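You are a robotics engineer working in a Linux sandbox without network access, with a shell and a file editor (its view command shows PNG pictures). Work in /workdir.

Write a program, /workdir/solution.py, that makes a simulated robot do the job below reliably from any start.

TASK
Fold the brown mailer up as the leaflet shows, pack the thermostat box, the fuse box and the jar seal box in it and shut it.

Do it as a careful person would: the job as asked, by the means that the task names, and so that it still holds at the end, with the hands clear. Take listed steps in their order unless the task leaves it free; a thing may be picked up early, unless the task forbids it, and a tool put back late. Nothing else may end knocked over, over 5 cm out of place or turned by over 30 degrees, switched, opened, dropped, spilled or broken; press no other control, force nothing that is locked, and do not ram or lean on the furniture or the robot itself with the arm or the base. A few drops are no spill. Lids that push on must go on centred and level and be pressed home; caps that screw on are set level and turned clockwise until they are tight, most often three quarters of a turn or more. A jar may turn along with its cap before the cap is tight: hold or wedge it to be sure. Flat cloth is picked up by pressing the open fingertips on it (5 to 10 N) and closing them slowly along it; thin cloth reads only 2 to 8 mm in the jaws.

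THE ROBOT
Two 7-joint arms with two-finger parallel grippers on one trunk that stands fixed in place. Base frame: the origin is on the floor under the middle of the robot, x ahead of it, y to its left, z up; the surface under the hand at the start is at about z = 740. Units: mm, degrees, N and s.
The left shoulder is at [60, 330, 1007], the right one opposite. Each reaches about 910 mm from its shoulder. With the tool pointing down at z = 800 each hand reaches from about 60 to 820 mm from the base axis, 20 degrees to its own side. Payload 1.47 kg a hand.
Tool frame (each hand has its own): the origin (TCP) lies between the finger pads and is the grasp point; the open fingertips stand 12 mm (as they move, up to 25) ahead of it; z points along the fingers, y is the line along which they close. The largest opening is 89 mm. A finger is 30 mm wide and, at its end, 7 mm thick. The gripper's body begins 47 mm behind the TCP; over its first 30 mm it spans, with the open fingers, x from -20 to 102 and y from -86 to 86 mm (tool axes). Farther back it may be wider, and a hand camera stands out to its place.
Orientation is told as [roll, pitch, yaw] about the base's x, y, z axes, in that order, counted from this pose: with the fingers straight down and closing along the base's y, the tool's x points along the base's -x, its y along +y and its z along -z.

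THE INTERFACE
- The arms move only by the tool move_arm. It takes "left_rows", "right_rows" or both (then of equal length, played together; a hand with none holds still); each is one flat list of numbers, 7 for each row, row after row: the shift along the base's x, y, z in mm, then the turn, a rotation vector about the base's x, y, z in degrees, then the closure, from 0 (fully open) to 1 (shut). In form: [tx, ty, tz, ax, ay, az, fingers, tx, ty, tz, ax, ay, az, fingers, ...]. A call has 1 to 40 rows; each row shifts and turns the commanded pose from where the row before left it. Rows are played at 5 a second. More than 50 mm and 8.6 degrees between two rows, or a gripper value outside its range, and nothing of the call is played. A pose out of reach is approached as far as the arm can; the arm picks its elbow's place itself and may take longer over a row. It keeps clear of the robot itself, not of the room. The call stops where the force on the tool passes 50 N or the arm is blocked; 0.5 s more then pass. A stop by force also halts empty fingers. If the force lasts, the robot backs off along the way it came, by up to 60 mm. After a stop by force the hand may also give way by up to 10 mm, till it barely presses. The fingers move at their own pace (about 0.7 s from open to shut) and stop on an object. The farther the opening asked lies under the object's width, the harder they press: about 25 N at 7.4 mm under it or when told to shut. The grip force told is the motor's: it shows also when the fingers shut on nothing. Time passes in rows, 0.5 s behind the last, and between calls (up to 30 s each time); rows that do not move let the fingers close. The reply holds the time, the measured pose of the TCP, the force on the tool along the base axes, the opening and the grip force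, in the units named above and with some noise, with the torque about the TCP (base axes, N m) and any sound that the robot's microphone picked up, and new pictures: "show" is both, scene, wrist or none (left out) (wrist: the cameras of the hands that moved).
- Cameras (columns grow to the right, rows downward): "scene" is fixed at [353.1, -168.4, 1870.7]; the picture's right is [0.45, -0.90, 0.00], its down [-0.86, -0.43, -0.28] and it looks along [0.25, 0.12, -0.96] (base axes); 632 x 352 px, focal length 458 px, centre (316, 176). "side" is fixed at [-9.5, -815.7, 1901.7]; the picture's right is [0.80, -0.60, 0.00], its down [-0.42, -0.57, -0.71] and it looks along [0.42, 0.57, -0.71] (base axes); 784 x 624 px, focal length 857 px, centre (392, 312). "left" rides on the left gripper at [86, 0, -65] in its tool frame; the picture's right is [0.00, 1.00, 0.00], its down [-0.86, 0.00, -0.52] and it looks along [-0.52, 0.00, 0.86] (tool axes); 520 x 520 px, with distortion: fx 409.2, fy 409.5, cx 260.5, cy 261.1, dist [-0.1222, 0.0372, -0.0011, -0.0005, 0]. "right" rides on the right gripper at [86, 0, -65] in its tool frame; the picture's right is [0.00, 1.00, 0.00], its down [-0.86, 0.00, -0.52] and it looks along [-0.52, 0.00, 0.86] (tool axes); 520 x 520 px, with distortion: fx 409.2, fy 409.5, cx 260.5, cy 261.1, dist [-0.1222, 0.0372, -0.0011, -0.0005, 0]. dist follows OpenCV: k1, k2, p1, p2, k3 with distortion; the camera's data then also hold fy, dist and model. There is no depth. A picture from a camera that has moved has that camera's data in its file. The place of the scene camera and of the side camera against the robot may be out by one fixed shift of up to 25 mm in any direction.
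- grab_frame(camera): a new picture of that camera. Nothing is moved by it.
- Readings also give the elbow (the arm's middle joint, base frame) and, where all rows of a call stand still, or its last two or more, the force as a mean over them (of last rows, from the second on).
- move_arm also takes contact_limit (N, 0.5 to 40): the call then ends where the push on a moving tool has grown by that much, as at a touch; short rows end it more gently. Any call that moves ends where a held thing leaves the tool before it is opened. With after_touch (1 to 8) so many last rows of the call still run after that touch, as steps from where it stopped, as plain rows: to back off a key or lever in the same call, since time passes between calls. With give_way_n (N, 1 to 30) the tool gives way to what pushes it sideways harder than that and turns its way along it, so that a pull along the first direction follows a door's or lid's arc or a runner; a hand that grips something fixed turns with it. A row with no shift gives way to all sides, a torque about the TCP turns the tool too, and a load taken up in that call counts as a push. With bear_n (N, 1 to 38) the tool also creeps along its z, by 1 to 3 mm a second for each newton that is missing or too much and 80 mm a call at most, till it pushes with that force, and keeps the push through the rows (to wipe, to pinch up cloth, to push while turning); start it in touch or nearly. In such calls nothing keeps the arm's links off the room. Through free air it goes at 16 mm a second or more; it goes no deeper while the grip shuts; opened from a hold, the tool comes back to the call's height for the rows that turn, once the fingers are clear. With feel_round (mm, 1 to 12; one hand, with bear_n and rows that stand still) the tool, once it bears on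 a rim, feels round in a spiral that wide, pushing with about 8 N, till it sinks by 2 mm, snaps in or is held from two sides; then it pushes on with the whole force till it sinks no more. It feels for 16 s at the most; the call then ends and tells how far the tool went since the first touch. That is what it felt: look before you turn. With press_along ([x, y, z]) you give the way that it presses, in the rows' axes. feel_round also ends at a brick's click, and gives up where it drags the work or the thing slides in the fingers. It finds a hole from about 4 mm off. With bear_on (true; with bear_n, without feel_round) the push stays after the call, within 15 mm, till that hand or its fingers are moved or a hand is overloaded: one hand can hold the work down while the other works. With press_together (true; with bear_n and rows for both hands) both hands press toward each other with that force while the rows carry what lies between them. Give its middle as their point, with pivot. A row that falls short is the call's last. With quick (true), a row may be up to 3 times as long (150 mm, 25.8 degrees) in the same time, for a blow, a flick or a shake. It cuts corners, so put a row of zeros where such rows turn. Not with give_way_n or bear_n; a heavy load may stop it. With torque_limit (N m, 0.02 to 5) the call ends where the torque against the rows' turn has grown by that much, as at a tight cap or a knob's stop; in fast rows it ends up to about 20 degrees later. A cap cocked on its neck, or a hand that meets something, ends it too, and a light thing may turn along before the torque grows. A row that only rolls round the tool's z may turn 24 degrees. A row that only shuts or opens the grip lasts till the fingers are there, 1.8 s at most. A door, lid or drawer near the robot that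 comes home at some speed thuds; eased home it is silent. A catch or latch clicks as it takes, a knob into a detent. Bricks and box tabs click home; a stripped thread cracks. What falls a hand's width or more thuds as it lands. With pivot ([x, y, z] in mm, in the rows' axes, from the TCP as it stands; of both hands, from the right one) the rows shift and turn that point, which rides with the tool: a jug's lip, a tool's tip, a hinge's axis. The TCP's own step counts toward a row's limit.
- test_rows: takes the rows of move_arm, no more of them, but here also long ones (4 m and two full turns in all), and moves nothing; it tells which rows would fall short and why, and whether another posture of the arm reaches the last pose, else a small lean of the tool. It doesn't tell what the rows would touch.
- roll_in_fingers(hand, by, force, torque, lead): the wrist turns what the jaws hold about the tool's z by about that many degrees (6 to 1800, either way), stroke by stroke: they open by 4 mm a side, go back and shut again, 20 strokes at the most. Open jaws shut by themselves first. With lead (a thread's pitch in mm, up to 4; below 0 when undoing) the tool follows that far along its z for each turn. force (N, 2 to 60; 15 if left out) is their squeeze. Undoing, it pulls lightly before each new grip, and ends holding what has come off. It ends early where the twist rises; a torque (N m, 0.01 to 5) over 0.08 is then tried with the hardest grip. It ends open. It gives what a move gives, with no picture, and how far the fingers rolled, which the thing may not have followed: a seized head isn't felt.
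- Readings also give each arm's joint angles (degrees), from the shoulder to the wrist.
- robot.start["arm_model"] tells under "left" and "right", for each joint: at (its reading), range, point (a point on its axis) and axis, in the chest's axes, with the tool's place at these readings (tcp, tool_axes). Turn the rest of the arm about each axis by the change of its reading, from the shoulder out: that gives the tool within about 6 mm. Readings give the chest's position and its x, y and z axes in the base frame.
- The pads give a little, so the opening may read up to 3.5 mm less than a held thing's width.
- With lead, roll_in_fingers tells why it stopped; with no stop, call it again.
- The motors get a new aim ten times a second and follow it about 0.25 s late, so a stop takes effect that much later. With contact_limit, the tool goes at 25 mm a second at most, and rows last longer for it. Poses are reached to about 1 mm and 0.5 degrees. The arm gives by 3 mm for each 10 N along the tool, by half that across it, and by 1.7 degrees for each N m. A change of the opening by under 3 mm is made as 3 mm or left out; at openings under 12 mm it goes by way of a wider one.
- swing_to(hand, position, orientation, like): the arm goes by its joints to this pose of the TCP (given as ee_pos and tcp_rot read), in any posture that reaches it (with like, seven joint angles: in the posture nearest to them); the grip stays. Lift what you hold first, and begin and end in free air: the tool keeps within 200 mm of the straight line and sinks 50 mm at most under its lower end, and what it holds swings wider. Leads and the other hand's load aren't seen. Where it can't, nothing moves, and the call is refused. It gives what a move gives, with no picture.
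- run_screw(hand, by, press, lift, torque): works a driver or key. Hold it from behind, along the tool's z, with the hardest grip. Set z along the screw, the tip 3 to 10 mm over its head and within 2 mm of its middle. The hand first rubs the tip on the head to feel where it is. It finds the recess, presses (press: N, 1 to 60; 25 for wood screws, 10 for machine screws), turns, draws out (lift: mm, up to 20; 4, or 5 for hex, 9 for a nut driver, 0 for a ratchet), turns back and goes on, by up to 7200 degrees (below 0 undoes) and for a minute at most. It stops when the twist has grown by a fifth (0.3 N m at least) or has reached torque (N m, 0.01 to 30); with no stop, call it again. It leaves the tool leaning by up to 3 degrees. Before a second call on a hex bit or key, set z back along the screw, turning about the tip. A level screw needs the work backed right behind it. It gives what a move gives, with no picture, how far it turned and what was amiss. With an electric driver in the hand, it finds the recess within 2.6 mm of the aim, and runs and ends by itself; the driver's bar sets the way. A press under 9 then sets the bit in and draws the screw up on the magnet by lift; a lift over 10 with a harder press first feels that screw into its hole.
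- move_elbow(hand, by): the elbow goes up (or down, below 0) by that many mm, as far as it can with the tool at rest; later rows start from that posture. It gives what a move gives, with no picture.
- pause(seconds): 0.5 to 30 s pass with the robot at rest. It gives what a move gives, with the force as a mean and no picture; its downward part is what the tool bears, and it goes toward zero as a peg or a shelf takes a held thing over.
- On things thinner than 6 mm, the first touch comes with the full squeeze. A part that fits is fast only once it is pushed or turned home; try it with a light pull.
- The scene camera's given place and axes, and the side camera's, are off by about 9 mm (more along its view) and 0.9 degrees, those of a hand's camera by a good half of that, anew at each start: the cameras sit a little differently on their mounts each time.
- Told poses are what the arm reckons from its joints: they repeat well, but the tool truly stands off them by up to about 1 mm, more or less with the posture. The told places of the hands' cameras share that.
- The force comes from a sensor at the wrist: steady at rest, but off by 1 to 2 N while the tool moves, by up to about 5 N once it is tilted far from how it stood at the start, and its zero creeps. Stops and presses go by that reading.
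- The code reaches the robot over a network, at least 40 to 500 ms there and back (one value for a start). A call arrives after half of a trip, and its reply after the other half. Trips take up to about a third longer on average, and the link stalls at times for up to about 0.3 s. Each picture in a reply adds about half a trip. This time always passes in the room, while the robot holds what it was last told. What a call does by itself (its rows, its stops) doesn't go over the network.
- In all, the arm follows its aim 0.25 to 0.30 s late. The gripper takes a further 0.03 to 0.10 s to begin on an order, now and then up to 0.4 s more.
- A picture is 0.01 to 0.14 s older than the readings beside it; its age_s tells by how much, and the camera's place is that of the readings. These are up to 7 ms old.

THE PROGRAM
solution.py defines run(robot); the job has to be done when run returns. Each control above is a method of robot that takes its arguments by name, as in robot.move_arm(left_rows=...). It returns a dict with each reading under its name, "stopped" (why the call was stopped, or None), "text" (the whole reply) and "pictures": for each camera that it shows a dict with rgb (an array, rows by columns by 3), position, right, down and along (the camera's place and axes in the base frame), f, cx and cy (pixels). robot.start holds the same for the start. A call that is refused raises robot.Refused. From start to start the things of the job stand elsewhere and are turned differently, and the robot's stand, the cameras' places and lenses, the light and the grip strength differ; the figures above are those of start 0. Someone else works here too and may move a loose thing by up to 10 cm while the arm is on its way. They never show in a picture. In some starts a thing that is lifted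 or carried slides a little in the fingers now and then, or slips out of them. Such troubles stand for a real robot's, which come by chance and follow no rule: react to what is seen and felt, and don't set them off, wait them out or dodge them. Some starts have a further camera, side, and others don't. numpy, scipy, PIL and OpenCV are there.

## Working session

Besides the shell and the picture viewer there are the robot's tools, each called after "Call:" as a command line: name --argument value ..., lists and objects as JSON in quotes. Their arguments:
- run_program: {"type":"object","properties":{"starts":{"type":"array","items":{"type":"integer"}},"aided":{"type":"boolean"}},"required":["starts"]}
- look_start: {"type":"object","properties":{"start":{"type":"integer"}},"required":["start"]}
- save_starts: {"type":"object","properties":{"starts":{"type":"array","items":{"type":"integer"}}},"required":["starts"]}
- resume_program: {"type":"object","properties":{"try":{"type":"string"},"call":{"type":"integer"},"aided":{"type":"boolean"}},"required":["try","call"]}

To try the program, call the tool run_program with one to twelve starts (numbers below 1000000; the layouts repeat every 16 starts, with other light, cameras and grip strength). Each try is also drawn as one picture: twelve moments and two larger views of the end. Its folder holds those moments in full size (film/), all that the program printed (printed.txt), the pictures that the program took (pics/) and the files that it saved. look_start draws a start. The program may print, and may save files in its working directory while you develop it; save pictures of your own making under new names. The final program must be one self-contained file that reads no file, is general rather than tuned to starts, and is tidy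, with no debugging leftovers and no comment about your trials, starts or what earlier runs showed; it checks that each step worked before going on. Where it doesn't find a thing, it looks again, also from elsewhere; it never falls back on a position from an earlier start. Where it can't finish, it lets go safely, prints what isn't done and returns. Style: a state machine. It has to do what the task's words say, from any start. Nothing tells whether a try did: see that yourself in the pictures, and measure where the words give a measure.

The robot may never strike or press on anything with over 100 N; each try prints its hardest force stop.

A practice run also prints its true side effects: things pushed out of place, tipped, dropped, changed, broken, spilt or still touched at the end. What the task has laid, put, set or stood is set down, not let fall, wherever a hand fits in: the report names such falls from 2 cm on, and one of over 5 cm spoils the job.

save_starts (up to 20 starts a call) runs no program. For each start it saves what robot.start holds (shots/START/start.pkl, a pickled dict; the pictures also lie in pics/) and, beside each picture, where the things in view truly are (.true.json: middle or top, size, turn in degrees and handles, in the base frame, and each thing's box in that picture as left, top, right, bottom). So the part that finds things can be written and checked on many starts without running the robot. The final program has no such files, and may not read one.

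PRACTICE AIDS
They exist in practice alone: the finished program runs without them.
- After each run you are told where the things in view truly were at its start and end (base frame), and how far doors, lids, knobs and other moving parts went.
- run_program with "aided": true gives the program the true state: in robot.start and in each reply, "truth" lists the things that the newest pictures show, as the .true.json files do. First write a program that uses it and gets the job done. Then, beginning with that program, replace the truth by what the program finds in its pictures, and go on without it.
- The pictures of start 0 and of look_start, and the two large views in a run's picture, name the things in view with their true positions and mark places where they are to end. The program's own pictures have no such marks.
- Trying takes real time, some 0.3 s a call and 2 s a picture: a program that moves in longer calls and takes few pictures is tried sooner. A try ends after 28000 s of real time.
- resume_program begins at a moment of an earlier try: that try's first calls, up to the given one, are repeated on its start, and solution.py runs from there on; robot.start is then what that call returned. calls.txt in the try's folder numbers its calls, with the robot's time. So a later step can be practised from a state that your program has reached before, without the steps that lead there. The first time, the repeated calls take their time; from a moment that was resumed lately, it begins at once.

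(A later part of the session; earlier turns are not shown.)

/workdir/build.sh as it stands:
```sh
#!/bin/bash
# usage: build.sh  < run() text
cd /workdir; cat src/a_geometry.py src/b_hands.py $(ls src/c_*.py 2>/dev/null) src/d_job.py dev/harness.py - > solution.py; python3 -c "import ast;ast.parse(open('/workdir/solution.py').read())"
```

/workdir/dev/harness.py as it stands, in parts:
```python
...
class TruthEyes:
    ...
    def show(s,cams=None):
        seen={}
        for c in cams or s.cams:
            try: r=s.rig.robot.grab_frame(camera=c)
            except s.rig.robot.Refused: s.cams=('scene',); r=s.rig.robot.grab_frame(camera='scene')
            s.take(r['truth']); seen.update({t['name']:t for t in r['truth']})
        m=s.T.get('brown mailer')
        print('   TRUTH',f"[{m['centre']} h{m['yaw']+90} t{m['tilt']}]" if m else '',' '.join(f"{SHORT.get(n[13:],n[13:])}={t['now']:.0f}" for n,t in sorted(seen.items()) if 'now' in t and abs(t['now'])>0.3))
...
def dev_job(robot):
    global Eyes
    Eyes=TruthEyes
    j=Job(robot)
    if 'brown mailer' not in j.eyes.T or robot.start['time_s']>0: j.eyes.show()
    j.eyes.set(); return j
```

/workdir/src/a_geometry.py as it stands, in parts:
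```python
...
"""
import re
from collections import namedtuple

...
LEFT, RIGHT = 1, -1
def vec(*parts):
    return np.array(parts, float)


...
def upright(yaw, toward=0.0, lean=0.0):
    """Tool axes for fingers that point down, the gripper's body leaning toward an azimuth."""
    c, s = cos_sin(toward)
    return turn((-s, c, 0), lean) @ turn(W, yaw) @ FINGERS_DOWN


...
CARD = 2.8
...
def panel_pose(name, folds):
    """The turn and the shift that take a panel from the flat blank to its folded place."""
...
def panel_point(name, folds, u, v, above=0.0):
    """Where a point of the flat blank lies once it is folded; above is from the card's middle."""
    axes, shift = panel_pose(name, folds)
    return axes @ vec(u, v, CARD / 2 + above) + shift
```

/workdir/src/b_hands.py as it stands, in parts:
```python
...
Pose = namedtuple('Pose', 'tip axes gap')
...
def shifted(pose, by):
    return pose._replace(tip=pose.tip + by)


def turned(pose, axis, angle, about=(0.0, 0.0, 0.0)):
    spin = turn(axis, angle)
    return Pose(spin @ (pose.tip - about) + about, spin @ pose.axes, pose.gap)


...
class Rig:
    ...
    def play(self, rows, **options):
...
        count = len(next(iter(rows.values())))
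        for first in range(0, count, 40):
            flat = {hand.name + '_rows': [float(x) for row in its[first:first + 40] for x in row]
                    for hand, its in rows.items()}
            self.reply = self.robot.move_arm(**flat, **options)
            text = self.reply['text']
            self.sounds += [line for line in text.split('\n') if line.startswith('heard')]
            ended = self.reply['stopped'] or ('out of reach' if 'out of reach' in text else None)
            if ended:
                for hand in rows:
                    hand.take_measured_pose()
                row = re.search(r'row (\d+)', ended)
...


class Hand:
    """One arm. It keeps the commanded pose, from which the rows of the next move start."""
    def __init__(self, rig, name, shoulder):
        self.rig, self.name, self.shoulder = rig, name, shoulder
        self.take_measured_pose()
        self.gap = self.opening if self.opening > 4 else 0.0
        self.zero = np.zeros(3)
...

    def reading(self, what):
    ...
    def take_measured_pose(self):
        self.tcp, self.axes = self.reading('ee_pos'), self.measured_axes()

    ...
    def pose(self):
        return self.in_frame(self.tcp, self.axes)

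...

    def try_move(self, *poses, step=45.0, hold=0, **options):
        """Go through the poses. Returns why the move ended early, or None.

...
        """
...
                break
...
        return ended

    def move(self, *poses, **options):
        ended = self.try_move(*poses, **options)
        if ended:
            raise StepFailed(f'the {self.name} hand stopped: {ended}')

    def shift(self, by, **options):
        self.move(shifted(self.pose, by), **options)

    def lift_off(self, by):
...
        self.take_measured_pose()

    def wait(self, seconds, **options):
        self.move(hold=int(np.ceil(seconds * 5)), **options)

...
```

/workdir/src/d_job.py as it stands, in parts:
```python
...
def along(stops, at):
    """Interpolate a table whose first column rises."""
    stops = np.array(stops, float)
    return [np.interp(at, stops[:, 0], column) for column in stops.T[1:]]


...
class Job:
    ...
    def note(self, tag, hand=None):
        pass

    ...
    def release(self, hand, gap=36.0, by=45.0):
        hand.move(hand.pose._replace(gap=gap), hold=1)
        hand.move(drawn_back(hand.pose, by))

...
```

```bash
cd /workdir
python3 - <<'EOF'
s=open('src/b_hands.py').read()
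a=s.index("    def try_move("); b=s.index("    def move(")
s=s[:a]+'''    def try_move(self, *poses, step=45.0, hold=0, **options):
        """Go through the poses. Returns why the move ended early, or None.

        The robot also stops when a flap that only brushed the jaws leaves them: that is no reason.
        """
        for _ in range(4):
            rows, taken = self.rows(poses, step, hold)
            ended, played = self.rig.play({self: rows}, **options)
            if self.holds or 'left the tool' not in (ended or ''):
                break
            poses = poses[min(np.searchsorted(np.cumsum(taken), played), len(poses) - 1):]
        return ended

'''+s[b:]
s=s.replace('''        """Play rows for one hand or both. Returns why they ended early, or None."""''','''        """Play rows for one hand or both. Returns why they ended early, or None, and in which row."""''')
s=s.replace('''                return ended
        return None


class Hand''','''                row = re.search(r'row (\\d+)', ended)
                return ended, first + (int(row.group(1)) if row else 1)
        return None, count


class Hand''')
s=s.replace("        self.zero = np.zeros(3)\n","        self.zero = np.zeros(3)\n        self.holds = False\n")
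a=s.index("    def lift_off("); b=s.index("    def wait(")
s=s[:a]+'''    def lift_off(self, by):
        """Leave a pressed place."""
        self.shift(by, hold=1)
        self.take_measured_pose()

'''+s[b:]
s=s.replace("            print('travel error', self.pose.tip - goal.tip)\n","")
open('src/b_hands.py','w').write(s)
s=open('src/a_geometry.py').read().replace("from collections import namedtuple","import re\nfrom collections import namedtuple")
open('src/a_geometry.py','w').write(s)
EOF
sed -n 54,65p runs/035_start0/calls.txt | tr '\n' ';'
./build.sh <<'EOF'
def run(robot):
    j=dev_job(robot); left=j.left; j.eyes.cams=('scene',)
    left.gap=0.; left.take_measured_pose()
    def wall_fold():
        tip, axes, _ = left.measured
        hinge = tip + axes @ vec(-24.5, 0.8 * left.force @ axes[:, 1], 14)
        return 180 - np.degrees(np.arcsin(min((hinge[2] - CARD / 2) / 58.5, 1)))
    for k in range(5):
        left.move(turned(shifted(left.pose,vec(-4,0,-3)),V,1.5,left.pose.tip),step=1.5,hold=2)
        j.note(f'back {wall_fold():.0f}',left); j.eyes.show()
        if np.linalg.norm(left.force)>36 or j.eyes.folds['back']>157: break
    wing=('wing',LEFT)
    def grip(wall):
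        lid, flap = along(j.BACK_ARC, wall)
        folds = {'back': wall, 'lid': lid, wing: flap}
        return Pose(panel_point(wing, folds, 132, 95), panel_pose(wing, folds)[0] @ upright(180, 90, 90), 0.0)
    left.move(*[grip(a) for a in np.arange(148,87,-4.)],hold=1); j.eyes.show()
    j.release(left,40.,70.); j.eyes.show()
    for k in range(3): robot.pause(seconds=15); j.eyes.show()
EOF
```

```text
54 106.3 s move_arm;55 108.1 s move_arm;56 109.9 s move_arm;57 110.2 s grab_frame;58 114.0 s move_arm;59 114.3 s grab_frame;60 116.4 s move_arm;61 116.7 s grab_frame;62 121.3 s move_arm;63 123.1 s move_arm;64 125.1 s move_arm;65 125.4 s grab_frame;
```

Call:
resume_program --try "035_start0" --call 61 --aided true

```text
start 0: the program ran to its end; ended at 182 s after 18 calls; force stops 0; side effects: none; picture: runs/037_start0/film.png
truly, at the start (base frame, mm): brown mailer middle [551.0, 137.0, 741.0], turned -112.0 degrees; thermostat box middle [724.0, -325.0, 758.0], turned -130.0 degrees; brown mailer inside top [555.0, 135.0, 743.0], turned -112.0 degrees; fuse box middle [663.0, -273.0, 758.0], turned -130.0 degrees; jar seal box middle [602.0, -222.0, 758.0], turned -130.0 degrees; brown mailer front wall middle [480.0, 166.0, 741.0], turned to 0.0 degrees (shut 90.0, open 0.0); brown mailer right front ear middle [438.0, 63.0, 741.0], turned to -0.0 degrees (shut 90.0, open 0.0); brown mailer left front ear middle [523.0, 268.0, 741.0], turned to -0.0 degrees (shut 90.0, open 0.0); brown mailer right outer wall middle [505.0, 23.0, 741.0], turned to -0.0 degrees (shut 90.0, open 0.0); brown mailer right wall top middle [493.0, -7.0, 741.0], turned to -0.0 degrees (shut 90.0, open 0.0); brown mailer left outer wall middle [598.0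, 250.0, 741.0], turned to -0.0 degrees (shut 90.0, open 0.0); brown mailer back wall middle [624.0, 107.0, 741.0], turned to -0.0 degrees (shut 90.0, open 0.0); brown mailer right inner wall middle [481.0, -36.0, 741.0], turned to -0.0 degrees (shut 90.0, open 0.0); brown mailer left wall top middle [610.0, 280.0, 741.0], turned to -0.0 degrees (shut 90.0, open 0.0); brown mailer right back ear middle [580.0, 5.0, 741.0], turned to 0.0 degrees (shut 90.0, open 0.0); brown mailer left back ear middle [664.0, 210.0, 741.0], turned to 0.0 degrees (shut 90.0, open 0.0)
truly, at the end (base frame, mm): brown mailer middle [555.0, 227.0, 741.0], turned -62.0 degrees; thermostat box middle [724.0, -325.0, 758.0], turned -130.0 degrees; brown mailer inside top [559.0, 229.0, 743.0], turned -62.0 degrees; fuse box middle [663.0, -273.0, 758.0], turned -130.0 degrees; jar seal box middle [602.0, -222.0, 758.0], turned -130.0 degrees; brown mailer left lid wing middle [559.0, 345.0, 846.0], turned to -8.4 degrees (shut 90.0, open 0.0); brown mailer left back ear middle [560.0, 350.0, 769.0], turned to -35.1 degrees (shut 90.0, open 0.0); brown mailer left inner wall middle [469.0, 392.0, 742.0], turned to -0.0 degrees (shut 90.0, open 0.0); brown mailer left wall top middle [484.0, 364.0, 742.0], turned to -0.0 degrees (shut 90.0, open 0.0); brown mailer left outer wall middle [499.0, 335.0, 742.0], turned to 0.0 degrees (shut 90.0, open 0.0); brown mailer left front ear middle [454.0, 298.0, 768.0], turned to -16.3 degrees (shut 90.0, open 0.0); brown mailer right front ear middle [556.0, 102.0, 768.0], turned to -16.3 degrees (shut 90.0, open 0.0); brown mailer lid middle [604.0, 252.0, 847.0], turned to -6.6 degrees (shut 90.0, open 0.0); brown mailer back wall middle [599.0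, 249.0, 771.0], turned to 89.6 degrees (shut 90.0, open 0.0); brown mailer right inner wall middle [642.0, 62.0, 742.0], turned to 0.3 degrees (shut 90.0, open 0.0); brown mailer right wall top middle [627.0, 89.0, 742.0], turned to 0.5 degrees (shut 90.0, open 0.0)
truly, parts that move: brown mailer front wall turns from 90 (shut) to 0 (open) degrees: 0 at the start, 0 to 104.9 on the way, 85.3 at the end; brown mailer right front ear turns from 90 (shut) to 0 (open) degrees: -0 at the start, -16.3 to -0 on the way, -16.3 at the end; brown mailer left front ear turns from 90 (shut) to 0 (open) degrees: -0 at the start, -16.3 to -0 on the way, -16.3 at the end; brown mailer right outer wall turns from 90 (shut) to 0 (open) degrees: -0 at the start, -0 to 6.9 on the way, 0.8 at the end; brown mailer right wall top turns from 90 (shut) to 0 (open) degrees: -0 at the start, -0 to 0.5 on the way, 0.5 at the end; brown mailer left outer wall turns from 90 (shut) to 0 (open) degrees: -0 at the start, -0 to 2.2 on the way, 0 at the end; brown mailer back wall turns from 90 (shut) to 0 (open) degrees: -0 at the start, -0.1 to 160.5 on the way, 89.6 at the end; brown mailer right inner wall turns from 90 (shut) to 0 (open) degrees: -0 at the start, -0 to 0.3 on the way, 0.3 at the end
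   TRUTH [[550.0, 215.0, 741.0] h21.0 t0] B=148 F=85 eLB=-27 eLF=-16 wL=-41 LID=-8 eRF=-16 wR=1
back 155 t=119 l tip [-16.2  81.4  43.3] F [ 1.5  0.8 20.8] gap 3.0 
   TRUTH [[551.0, 214.0, 741.0] h21.0 t0] B=152 F=85 eLB=-38 eLF=-16 wL=-41 LID=-12 eRF=-16 wR=1
back 160 t=122 l tip [-18.   81.7  39.1] F [ 7.  -2.7 14.8] gap 3.0 
   TRUTH [[551.0, 214.0, 741.0] h21.0 t0] B=157 F=85 eLB=-57 eLF=-16 wL=-41 LID=-18 eRF=-16 wR=1
back 165 t=124 l tip [-22.5  81.7  35.2] F [ 6.5 -2.7 12.9] gap 3.0 
   TRUTH [[548.0, 214.0, 741.0] h21.0 t0] B=160 F=85 eLB=-72 eLF=-16 wL=-41 LID=-24 eRF=-16 wR=1
   TRUTH [[553.0, 227.0, 742.0] h26.0 t0] B=90 F=85 eLB=-35 eLF=-16 wL=1 LID=-7 eRF=-16
   TRUTH [[555.0, 227.0, 741.0] h28.0 t0] B=90 eLB=-35 eLF=-16 wL=-8 LID=-7 eRF=-16 RT=0
   TRUTH [[555.0, 227.0, 741.0] h28.0 t0] B=90 eLB=-35 eLF=-16 wL=-8 LID=-7 eRF=-16 RT=0
   TRUTH [[555.0, 227.0, 741.0] h28.0 t0] B=90 eLB=-35 eLF=-16 wL=-8 LID=-7 eRF=-16 RT=0
   TRUTH [[555.0, 227.0, 741.0] h28.0 t0] B=90 eLB=-35 eLF=-16 wL=-8 LID=-7 eRF=-16 RT=0
```

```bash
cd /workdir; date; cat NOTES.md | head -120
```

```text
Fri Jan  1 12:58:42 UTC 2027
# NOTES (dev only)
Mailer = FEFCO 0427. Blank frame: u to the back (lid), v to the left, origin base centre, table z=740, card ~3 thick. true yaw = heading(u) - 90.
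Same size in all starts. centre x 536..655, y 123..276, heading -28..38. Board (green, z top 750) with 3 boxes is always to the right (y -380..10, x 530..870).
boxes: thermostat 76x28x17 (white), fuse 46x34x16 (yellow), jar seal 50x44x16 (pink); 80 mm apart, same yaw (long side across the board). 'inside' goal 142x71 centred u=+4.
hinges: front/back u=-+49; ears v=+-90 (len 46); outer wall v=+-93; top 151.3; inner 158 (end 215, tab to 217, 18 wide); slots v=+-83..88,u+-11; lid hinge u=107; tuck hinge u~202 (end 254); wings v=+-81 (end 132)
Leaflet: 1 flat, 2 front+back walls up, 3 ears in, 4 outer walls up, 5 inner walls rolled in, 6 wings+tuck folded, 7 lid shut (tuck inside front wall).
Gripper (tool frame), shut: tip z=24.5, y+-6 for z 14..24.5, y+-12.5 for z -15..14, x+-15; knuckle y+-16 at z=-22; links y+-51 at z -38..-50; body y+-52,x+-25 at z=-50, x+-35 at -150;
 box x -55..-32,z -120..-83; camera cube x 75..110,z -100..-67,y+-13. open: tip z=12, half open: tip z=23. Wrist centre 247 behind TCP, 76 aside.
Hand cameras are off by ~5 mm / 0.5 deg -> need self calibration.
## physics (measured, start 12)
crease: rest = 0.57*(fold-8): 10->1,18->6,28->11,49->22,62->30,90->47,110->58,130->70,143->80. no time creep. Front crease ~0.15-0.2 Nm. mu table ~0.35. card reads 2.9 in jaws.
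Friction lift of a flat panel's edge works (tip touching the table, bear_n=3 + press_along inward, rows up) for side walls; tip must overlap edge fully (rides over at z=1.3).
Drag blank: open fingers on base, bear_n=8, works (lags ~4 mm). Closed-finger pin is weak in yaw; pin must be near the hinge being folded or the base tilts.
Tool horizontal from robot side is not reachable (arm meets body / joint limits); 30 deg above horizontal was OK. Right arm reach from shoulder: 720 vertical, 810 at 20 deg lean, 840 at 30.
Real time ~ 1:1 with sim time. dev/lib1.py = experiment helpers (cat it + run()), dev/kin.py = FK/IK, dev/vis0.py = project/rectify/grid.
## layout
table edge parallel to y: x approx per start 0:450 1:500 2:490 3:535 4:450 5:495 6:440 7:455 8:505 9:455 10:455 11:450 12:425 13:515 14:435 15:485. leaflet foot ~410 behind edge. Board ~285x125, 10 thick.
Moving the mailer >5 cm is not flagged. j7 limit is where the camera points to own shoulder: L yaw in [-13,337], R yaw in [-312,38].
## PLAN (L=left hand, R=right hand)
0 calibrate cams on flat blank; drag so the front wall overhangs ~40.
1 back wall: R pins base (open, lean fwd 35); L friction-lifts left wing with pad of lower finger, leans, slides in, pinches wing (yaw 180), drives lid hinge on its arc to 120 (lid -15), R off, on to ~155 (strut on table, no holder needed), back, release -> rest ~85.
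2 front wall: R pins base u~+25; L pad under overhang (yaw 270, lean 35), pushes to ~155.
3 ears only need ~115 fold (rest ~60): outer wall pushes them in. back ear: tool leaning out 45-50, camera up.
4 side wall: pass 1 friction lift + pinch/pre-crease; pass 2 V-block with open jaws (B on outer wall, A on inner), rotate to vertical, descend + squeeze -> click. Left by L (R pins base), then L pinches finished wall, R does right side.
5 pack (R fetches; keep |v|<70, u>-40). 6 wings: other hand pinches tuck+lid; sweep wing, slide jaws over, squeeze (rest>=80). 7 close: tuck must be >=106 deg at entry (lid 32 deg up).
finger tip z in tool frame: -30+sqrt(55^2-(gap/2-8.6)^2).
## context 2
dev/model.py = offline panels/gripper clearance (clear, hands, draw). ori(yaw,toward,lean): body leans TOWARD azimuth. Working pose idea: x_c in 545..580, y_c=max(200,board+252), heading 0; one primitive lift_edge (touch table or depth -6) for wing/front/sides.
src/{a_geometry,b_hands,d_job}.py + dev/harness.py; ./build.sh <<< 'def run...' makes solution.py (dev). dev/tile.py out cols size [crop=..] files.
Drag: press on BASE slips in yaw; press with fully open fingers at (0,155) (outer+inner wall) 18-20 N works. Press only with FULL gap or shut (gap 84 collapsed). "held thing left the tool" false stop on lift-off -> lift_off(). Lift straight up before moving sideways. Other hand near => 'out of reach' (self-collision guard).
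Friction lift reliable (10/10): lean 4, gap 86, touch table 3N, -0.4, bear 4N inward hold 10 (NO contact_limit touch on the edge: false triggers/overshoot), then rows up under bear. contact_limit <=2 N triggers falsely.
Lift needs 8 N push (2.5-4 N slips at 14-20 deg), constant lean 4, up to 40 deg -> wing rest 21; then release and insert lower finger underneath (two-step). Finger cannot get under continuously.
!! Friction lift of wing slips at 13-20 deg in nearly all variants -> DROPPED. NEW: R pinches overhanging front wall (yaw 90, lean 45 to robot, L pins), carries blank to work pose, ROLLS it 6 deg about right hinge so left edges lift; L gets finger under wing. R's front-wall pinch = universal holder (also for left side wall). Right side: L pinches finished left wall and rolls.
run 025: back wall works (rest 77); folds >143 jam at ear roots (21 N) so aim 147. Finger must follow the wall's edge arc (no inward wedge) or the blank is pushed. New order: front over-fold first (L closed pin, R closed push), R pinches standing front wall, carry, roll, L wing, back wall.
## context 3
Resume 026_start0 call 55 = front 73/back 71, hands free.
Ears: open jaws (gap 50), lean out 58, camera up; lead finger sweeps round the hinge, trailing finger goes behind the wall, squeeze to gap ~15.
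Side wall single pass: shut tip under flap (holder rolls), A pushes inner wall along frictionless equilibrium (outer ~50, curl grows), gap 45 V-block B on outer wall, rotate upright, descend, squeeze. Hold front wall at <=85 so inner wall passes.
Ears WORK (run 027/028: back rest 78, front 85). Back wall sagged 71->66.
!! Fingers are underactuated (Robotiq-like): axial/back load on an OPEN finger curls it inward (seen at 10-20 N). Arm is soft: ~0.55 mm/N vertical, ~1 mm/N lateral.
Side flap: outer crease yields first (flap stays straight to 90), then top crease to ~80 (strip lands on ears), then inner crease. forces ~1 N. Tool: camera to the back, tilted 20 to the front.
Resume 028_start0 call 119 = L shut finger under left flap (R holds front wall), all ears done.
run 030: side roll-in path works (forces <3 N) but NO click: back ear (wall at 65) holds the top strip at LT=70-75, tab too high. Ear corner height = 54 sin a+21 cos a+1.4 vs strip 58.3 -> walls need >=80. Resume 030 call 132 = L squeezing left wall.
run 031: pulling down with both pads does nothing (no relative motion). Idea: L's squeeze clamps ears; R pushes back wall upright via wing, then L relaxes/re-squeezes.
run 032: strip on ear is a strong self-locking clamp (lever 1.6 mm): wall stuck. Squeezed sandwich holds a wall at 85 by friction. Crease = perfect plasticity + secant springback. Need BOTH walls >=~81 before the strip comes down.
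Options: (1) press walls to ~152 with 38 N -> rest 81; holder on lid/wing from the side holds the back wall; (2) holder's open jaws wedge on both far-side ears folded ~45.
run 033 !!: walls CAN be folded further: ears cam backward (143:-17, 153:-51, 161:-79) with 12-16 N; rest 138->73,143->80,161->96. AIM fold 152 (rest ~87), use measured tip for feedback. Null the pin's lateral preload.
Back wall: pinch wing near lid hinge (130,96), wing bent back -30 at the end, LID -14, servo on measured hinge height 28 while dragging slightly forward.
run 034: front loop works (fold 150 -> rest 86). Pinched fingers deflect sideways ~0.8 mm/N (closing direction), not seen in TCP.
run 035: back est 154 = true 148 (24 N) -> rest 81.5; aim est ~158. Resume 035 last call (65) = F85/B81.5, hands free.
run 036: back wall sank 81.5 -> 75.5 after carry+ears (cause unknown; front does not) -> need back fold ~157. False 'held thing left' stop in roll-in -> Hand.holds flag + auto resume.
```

```bash
cd /workdir; tail -8 runs/037_start0/calls.txt | cut -c1-150; cat src/d_job.py
```

```text
72 132.7 s move_arm
73 133.0 s grab_frame
74 148.9 s pause
75 149.2 s grab_frame
76 165.1 s pause
77 165.3 s grab_frame
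78 181.3 s pause
79 181.6 s grab_frame


# ---------------------------------------------------------------------------------- the job

def along(stops, at):
    """Interpolate a table whose first column rises."""
    stops = np.array(stops, float)
    return [np.interp(at, stops[:, 0], column) for column in stops.T[1:]]


OVERFOLD = 152.0


class Job:
    def __init__(self, robot):
        self.rig = Rig(robot)
        self.left, self.right = self.rig.left, self.rig.right
        self.eyes = Eyes(self.rig)

    def note(self, tag, hand=None):
        pass

    # ------------------------------------------------------------------ shared moves

    def pin(self, hand, u, v, axes, gap, force, height=120.0):
        """Press the bottom on the table with the fingertips and keep it so."""
        hand.travel(Pose(vec(u, v, 25), axes, gap), height)
        hand.tare()
        if not hand.touch(-30 * W, 4.0, step=2.5):
            raise StepFailed('the bottom is not under the fingers')
        for _ in range(2):
            hand.bear(-W, force, hold=4)
            hand.shift(0.7 * hand.force * (U + V), step=2.0)
        hand.bear(-W, force, hold=4, bear_on=True)
        self.note('pin', hand)

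    def drag(self, hand, axes, at, x, y, heading, force=18.0):
        """Slide the mailer over the table with the open fingertips pressed on it."""
        frame = self.rig.frame
        hand.travel(Pose(vec(*at, 20), axes, FULL_GAP), 100.0)
        if not hand.touch(-25 * W, 3.0, step=2.5):
            raise StepFailed('the card is not under the fingers')
        hand.bear(-W, force, hold=5)
        start = hand.pose
        spin, goal = wrap(heading - frame.heading), frame.from_base(vec(x, y, frame.origin[2]))
        count = int(np.ceil(max(np.linalg.norm(goal) / 8, abs(spin) / 2.5, 1)))
        poses = [Pose(k * goal + turn(W, k * spin) @ start.tip, turn(W, k * spin) @ start.axes, FULL_GAP)
                 for k in np.linspace(0, 1, count + 1)[1:]]
        hand.bear(-W, force, *poses, hold=2)
        self.note('dragged', hand)
        self.rig.frame = Frame(x, y, frame.origin[2], heading)
        hand.lift_off(60 * W)

    def carry(self, hand, x, y, heading):
        """Slide the mailer over the table by a wall that the hand holds."""
        frame, start = self.rig.frame, hand.pose
        spin, goal = wrap(heading - frame.heading), frame.from_base(vec(x, y, frame.origin[2]))
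        count = int(np.ceil(max(np.linalg.norm(goal) / 12, abs(spin) / 3, 1)))
        hand.move(*[shifted(turned(start, W, k * spin), k * goal)
                    for k in np.linspace(0, 1, count + 1)[1:]], hold=1)
        self.rig.frame = Frame(x, y, frame.origin[2], heading)

    # ------------------------------------------------------------------ the steps

    def place_blank(self):
        x, y, heading = self.eyes.edge_place()
        self.drag(self.left, upright(180), (15, 145), x, y, heading)
        self.eyes.locate()

    def fold_front_wall(self):
        left, right = self.left, self.right
        self.pin(left, 22, 35, upright(180, 90, 30), 0.0, 22.0, 60)
        axes = upright(90, 180, 40)

        def push(angle):
            if angle < 50:
                return back_on(panel_point('front', {'front': angle}, -107.7, -25, -CARD / 2), axes, U, 9)
            reach = np.interp(angle, [50, 90], [49.7, 46.0])
            return back_on(panel_point('front', {'front': angle}, -49 - reach, -25, -CARD / 2), axes, U)

        below = shifted(push(0), -10 * W)
        right.travel(shifted(below, vec(-25, 0, 50)), 120)
        right.move(shifted(below, -25 * U), below, step=8)
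        right.tare()
        right.move(*[push(a) for a in np.arange(0, 151, 5.0)], hold=2)
        for _ in range(8):
            u, _, w = right.measured.tip
            fold = 183.5 - azimuth((u + 49, w - CARD / 2))
            self.note(f'front {fold:.0f}', right); self.eyes.show()
            if fold > OVERFOLD - 1 or np.linalg.norm(right.force) > 30:
                break
            right.shift(vec(0.45, 0, -0.9) * min(OVERFOLD + 1 - fold, 5), step=1.5, hold=2)
        right.move(*[push(a) for a in np.arange(140, 59, -10.0)])
        right.move(shifted(right.pose, vec(-15, 0, 60)))
        self.eyes.show()
        self.hold_front_wall(right, 86, 90)
        left.lift_off(70 * W)
        left.travel(Pose(vec(100, 200, 100), upright(180), 50.0))
        self.eyes.show()
        self.carry(right, *self.eyes.working_place())
        self.eyes.locate()

    def hold_front_wall(self, hand, angle, final=92):
        side = LEFT if hand is self.left else RIGHT

        def grip(fold, gap):
            axes = turn(W, -side * 22) @ upright(180 + 90 * side, 180, 90)
            return Pose(panel_point('front', {'front': fold}, -79, side * 30),
                        panel_pose('front', {'front': fold})[0] @ axes, gap)

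        hand.travel(drawn_back(grip(angle, 46.0), 55), 85)
        hand.move(grip(angle, 46.0), step=12)
        hand.move(grip(angle, 0.0), step=4, hold=3)
        self.note('holds', hand)
        hand.move(*[grip(a, 0.0) for a in np.linspace(angle, final, 4)[1:]], hold=1)
        self.note('holds', hand)

    # The back wall's fold, with the lid's and the wing's that keep the hand clear of the rest.
    BACK_ARC = [(0, 0, 42), (30, 2, 35), (60, 2, 22), (90, -5, 5), (112, -14, -8), (130, -6, -22),
                (142, -8, -34), (153, -14, -42)]

    def fold_back_wall(self):
        left, right = self.left, self.right
        wing = ('wing', LEFT)

        def grip(wall):
            lid, flap = along(self.BACK_ARC, wall)
            folds = {'back': wall, 'lid': lid, wing: flap}
            axes = panel_pose(wing, folds)[0] @ upright(180, 90, 90)
            return Pose(panel_point(wing, folds, 132, 95), axes, 0.0)

        def arc(first, last):
            return [grip(wall) for wall in np.linspace(first, last, int(abs(last - first) / 4) + 2)[1:]]

        def wall_fold():
            tip, axes, _ = left.measured
            hinge = tip + axes @ vec(-24.5, 0.8 * left.force @ axes[:, 1], 14)
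            return 180 - np.degrees(np.arcsin(min((hinge[2] - CARD / 2) / 58.5, 1)))

        pinch, level = grip(0), right.pose
        left.travel(pad_on(vec(132, 146, 25), pinch.axes, 50.0, -V))
        right.move(turned(level, U, 8, vec(0, -93, 0)), step=3, hold=1)
        left.move(*[pad_on(point, pinch.axes, 50.0, -V) for point in (vec(132, 140, 8), vec(132, 104, 8))], step=6)
        right.move(level, step=3)
        under = panel_point(wing, {wing: 42}, 132, 95, -CARD / 2)
        left.move(pad_on(under, pinch.axes, 50.0, -V), pad_on(under, pinch.axes, 14.0, -V), pinch, step=4, hold=3)
        self.note('pinched', left); self.eyes.show()
        left.move(*arc(0, 50), hold=1)
        self.note('50', left); self.eyes.show()
        left.move(*arc(50, 100), shifted(grip(108), vec(-8, 0, 2)), hold=1)
        self.note('108', left); self.eyes.show()
        left.bear(-W, 10.0, hold=5)
        self.note('112', left); self.eyes.show()
        self.release(right)
        right.shift(vec(-90, -130, 10))
        self.eyes.show()
        left.move(*[shifted(pose, vec(-10, 0, -6)) for pose in arc(112, OVERFOLD)], hold=2)
        for _ in range(8):
            self.note(f'back {wall_fold():.0f}', left); self.eyes.show()
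            if wall_fold() > OVERFOLD - 1 or np.linalg.norm(left.force) > 32:
                break
            left.shift(vec(-0.3, 0, -1) * min(OVERFOLD + 1 - wall_fold(), 6), step=1.5, hold=2)
        slid = (left.measured.tip - grip(OVERFOLD).tip) * (U + V)
        left.move(*[shifted(pose, slid) for pose in arc(OVERFOLD, 88)], hold=1)
        self.release(left, 40.0, 70.0)
        self.eyes.locate()

    def release(self, hand, gap=36.0, by=45.0):
        hand.move(hand.pose._replace(gap=gap), hold=1)
        hand.move(drawn_back(hand.pose, by))

    def fold_ear(self, hand, side, end):
        """Sweep an ear round its hinge with one finger and squeeze it to its wall."""
        out = side * (112 if end > 0 else 90)
        axes = upright(out, out, 58)

        def at(inward, outward, gap=50.0):
            corner = vec(end * (49 - inward), side * (90 + outward), 0)
            tip = pad_on(corner - 15 * axes[:, 0], axes, gap, end * U).tip
            return Pose(vec(*tip[:2], 20), axes, gap)

        first = -52 if end > 0 else -42
        hand.travel(at(first, 64), 20 if hand.pose.tip[2] < 40 else 90)
        hand.move(at(first, 27), step=15)
        hand.move(at(-14, 27), at(6, 21), at(17, 11), at(21, 0), at(21, -24), step=7)
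        hand.move(at(11, -24, 20.0 if end > 0 else 13.0), step=4, hold=3)
        hand.move(at(21, -24), step=6, hold=1)
        hand.move(at(21, 8), at(10, 64), step=15)
        self.eyes.show()

    # Where the inner finger's tip goes to roll a side wall in: v, w, lean, opening.
    ROLL_IN = [(196, 11, 50, 0), (188, 47, 50, 0), (166, 76, 50, 0), (139, 93, 50, 0),
               (112, 102, 50, 0), (86, 102, 50, 0), (70, 96, 45, 0), (63, 90, 33, 58),
               (54, 76, 26, 58), (50, 62, 24, 56), (51, 49, 19, 47), (57, 38, 10, 39),
               (66, 29, 2, 30), (77, 23, 0, 19)]

    def fold_side_wall(self, hand, side, holder):
        def at(v, w, lean, gap):
            axes = turn(U, -side * lean) @ upright(180, 180, 20)
            return drawn_back(pad_on(vec(0, side * v, w), axes, gap, side * V), 5)

        level, first = holder.pose, at(*self.ROLL_IN[0])
        hand.travel(shifted(first, vec(0, side * 40, 25)), 110)
        holder.move(turned(level, U, side * 10, vec(0, -side * 94, 0)), step=3, hold=1)
        hand.tare()
        hand.move(shifted(first, side * 30 * V), first, step=8)
        holder.move(level, step=3)
        self.note('under', hand); self.eyes.show()
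        self.roll_in(hand, side)

    def roll_in(self, hand, side):
        def at(v, w, lean, gap):
            axes = turn(U, -side * lean) @ upright(180, 180, 20)
            return drawn_back(pad_on(vec(0, side * v, w), axes, gap, side * V), 5)

        for a, b in ((1, 10), (10, 14)):
            hand.move(*[at(*key) for key in self.ROLL_IN[a:b]], step=6, hold=1)
            self.note(f'key {b - 1}', hand); self.eyes.show((hand.name,))
        hand.move(at(89.5, 23, 0, 0), hold=3)
        self.note('squeezed', hand); self.eyes.show((hand.name,))
```

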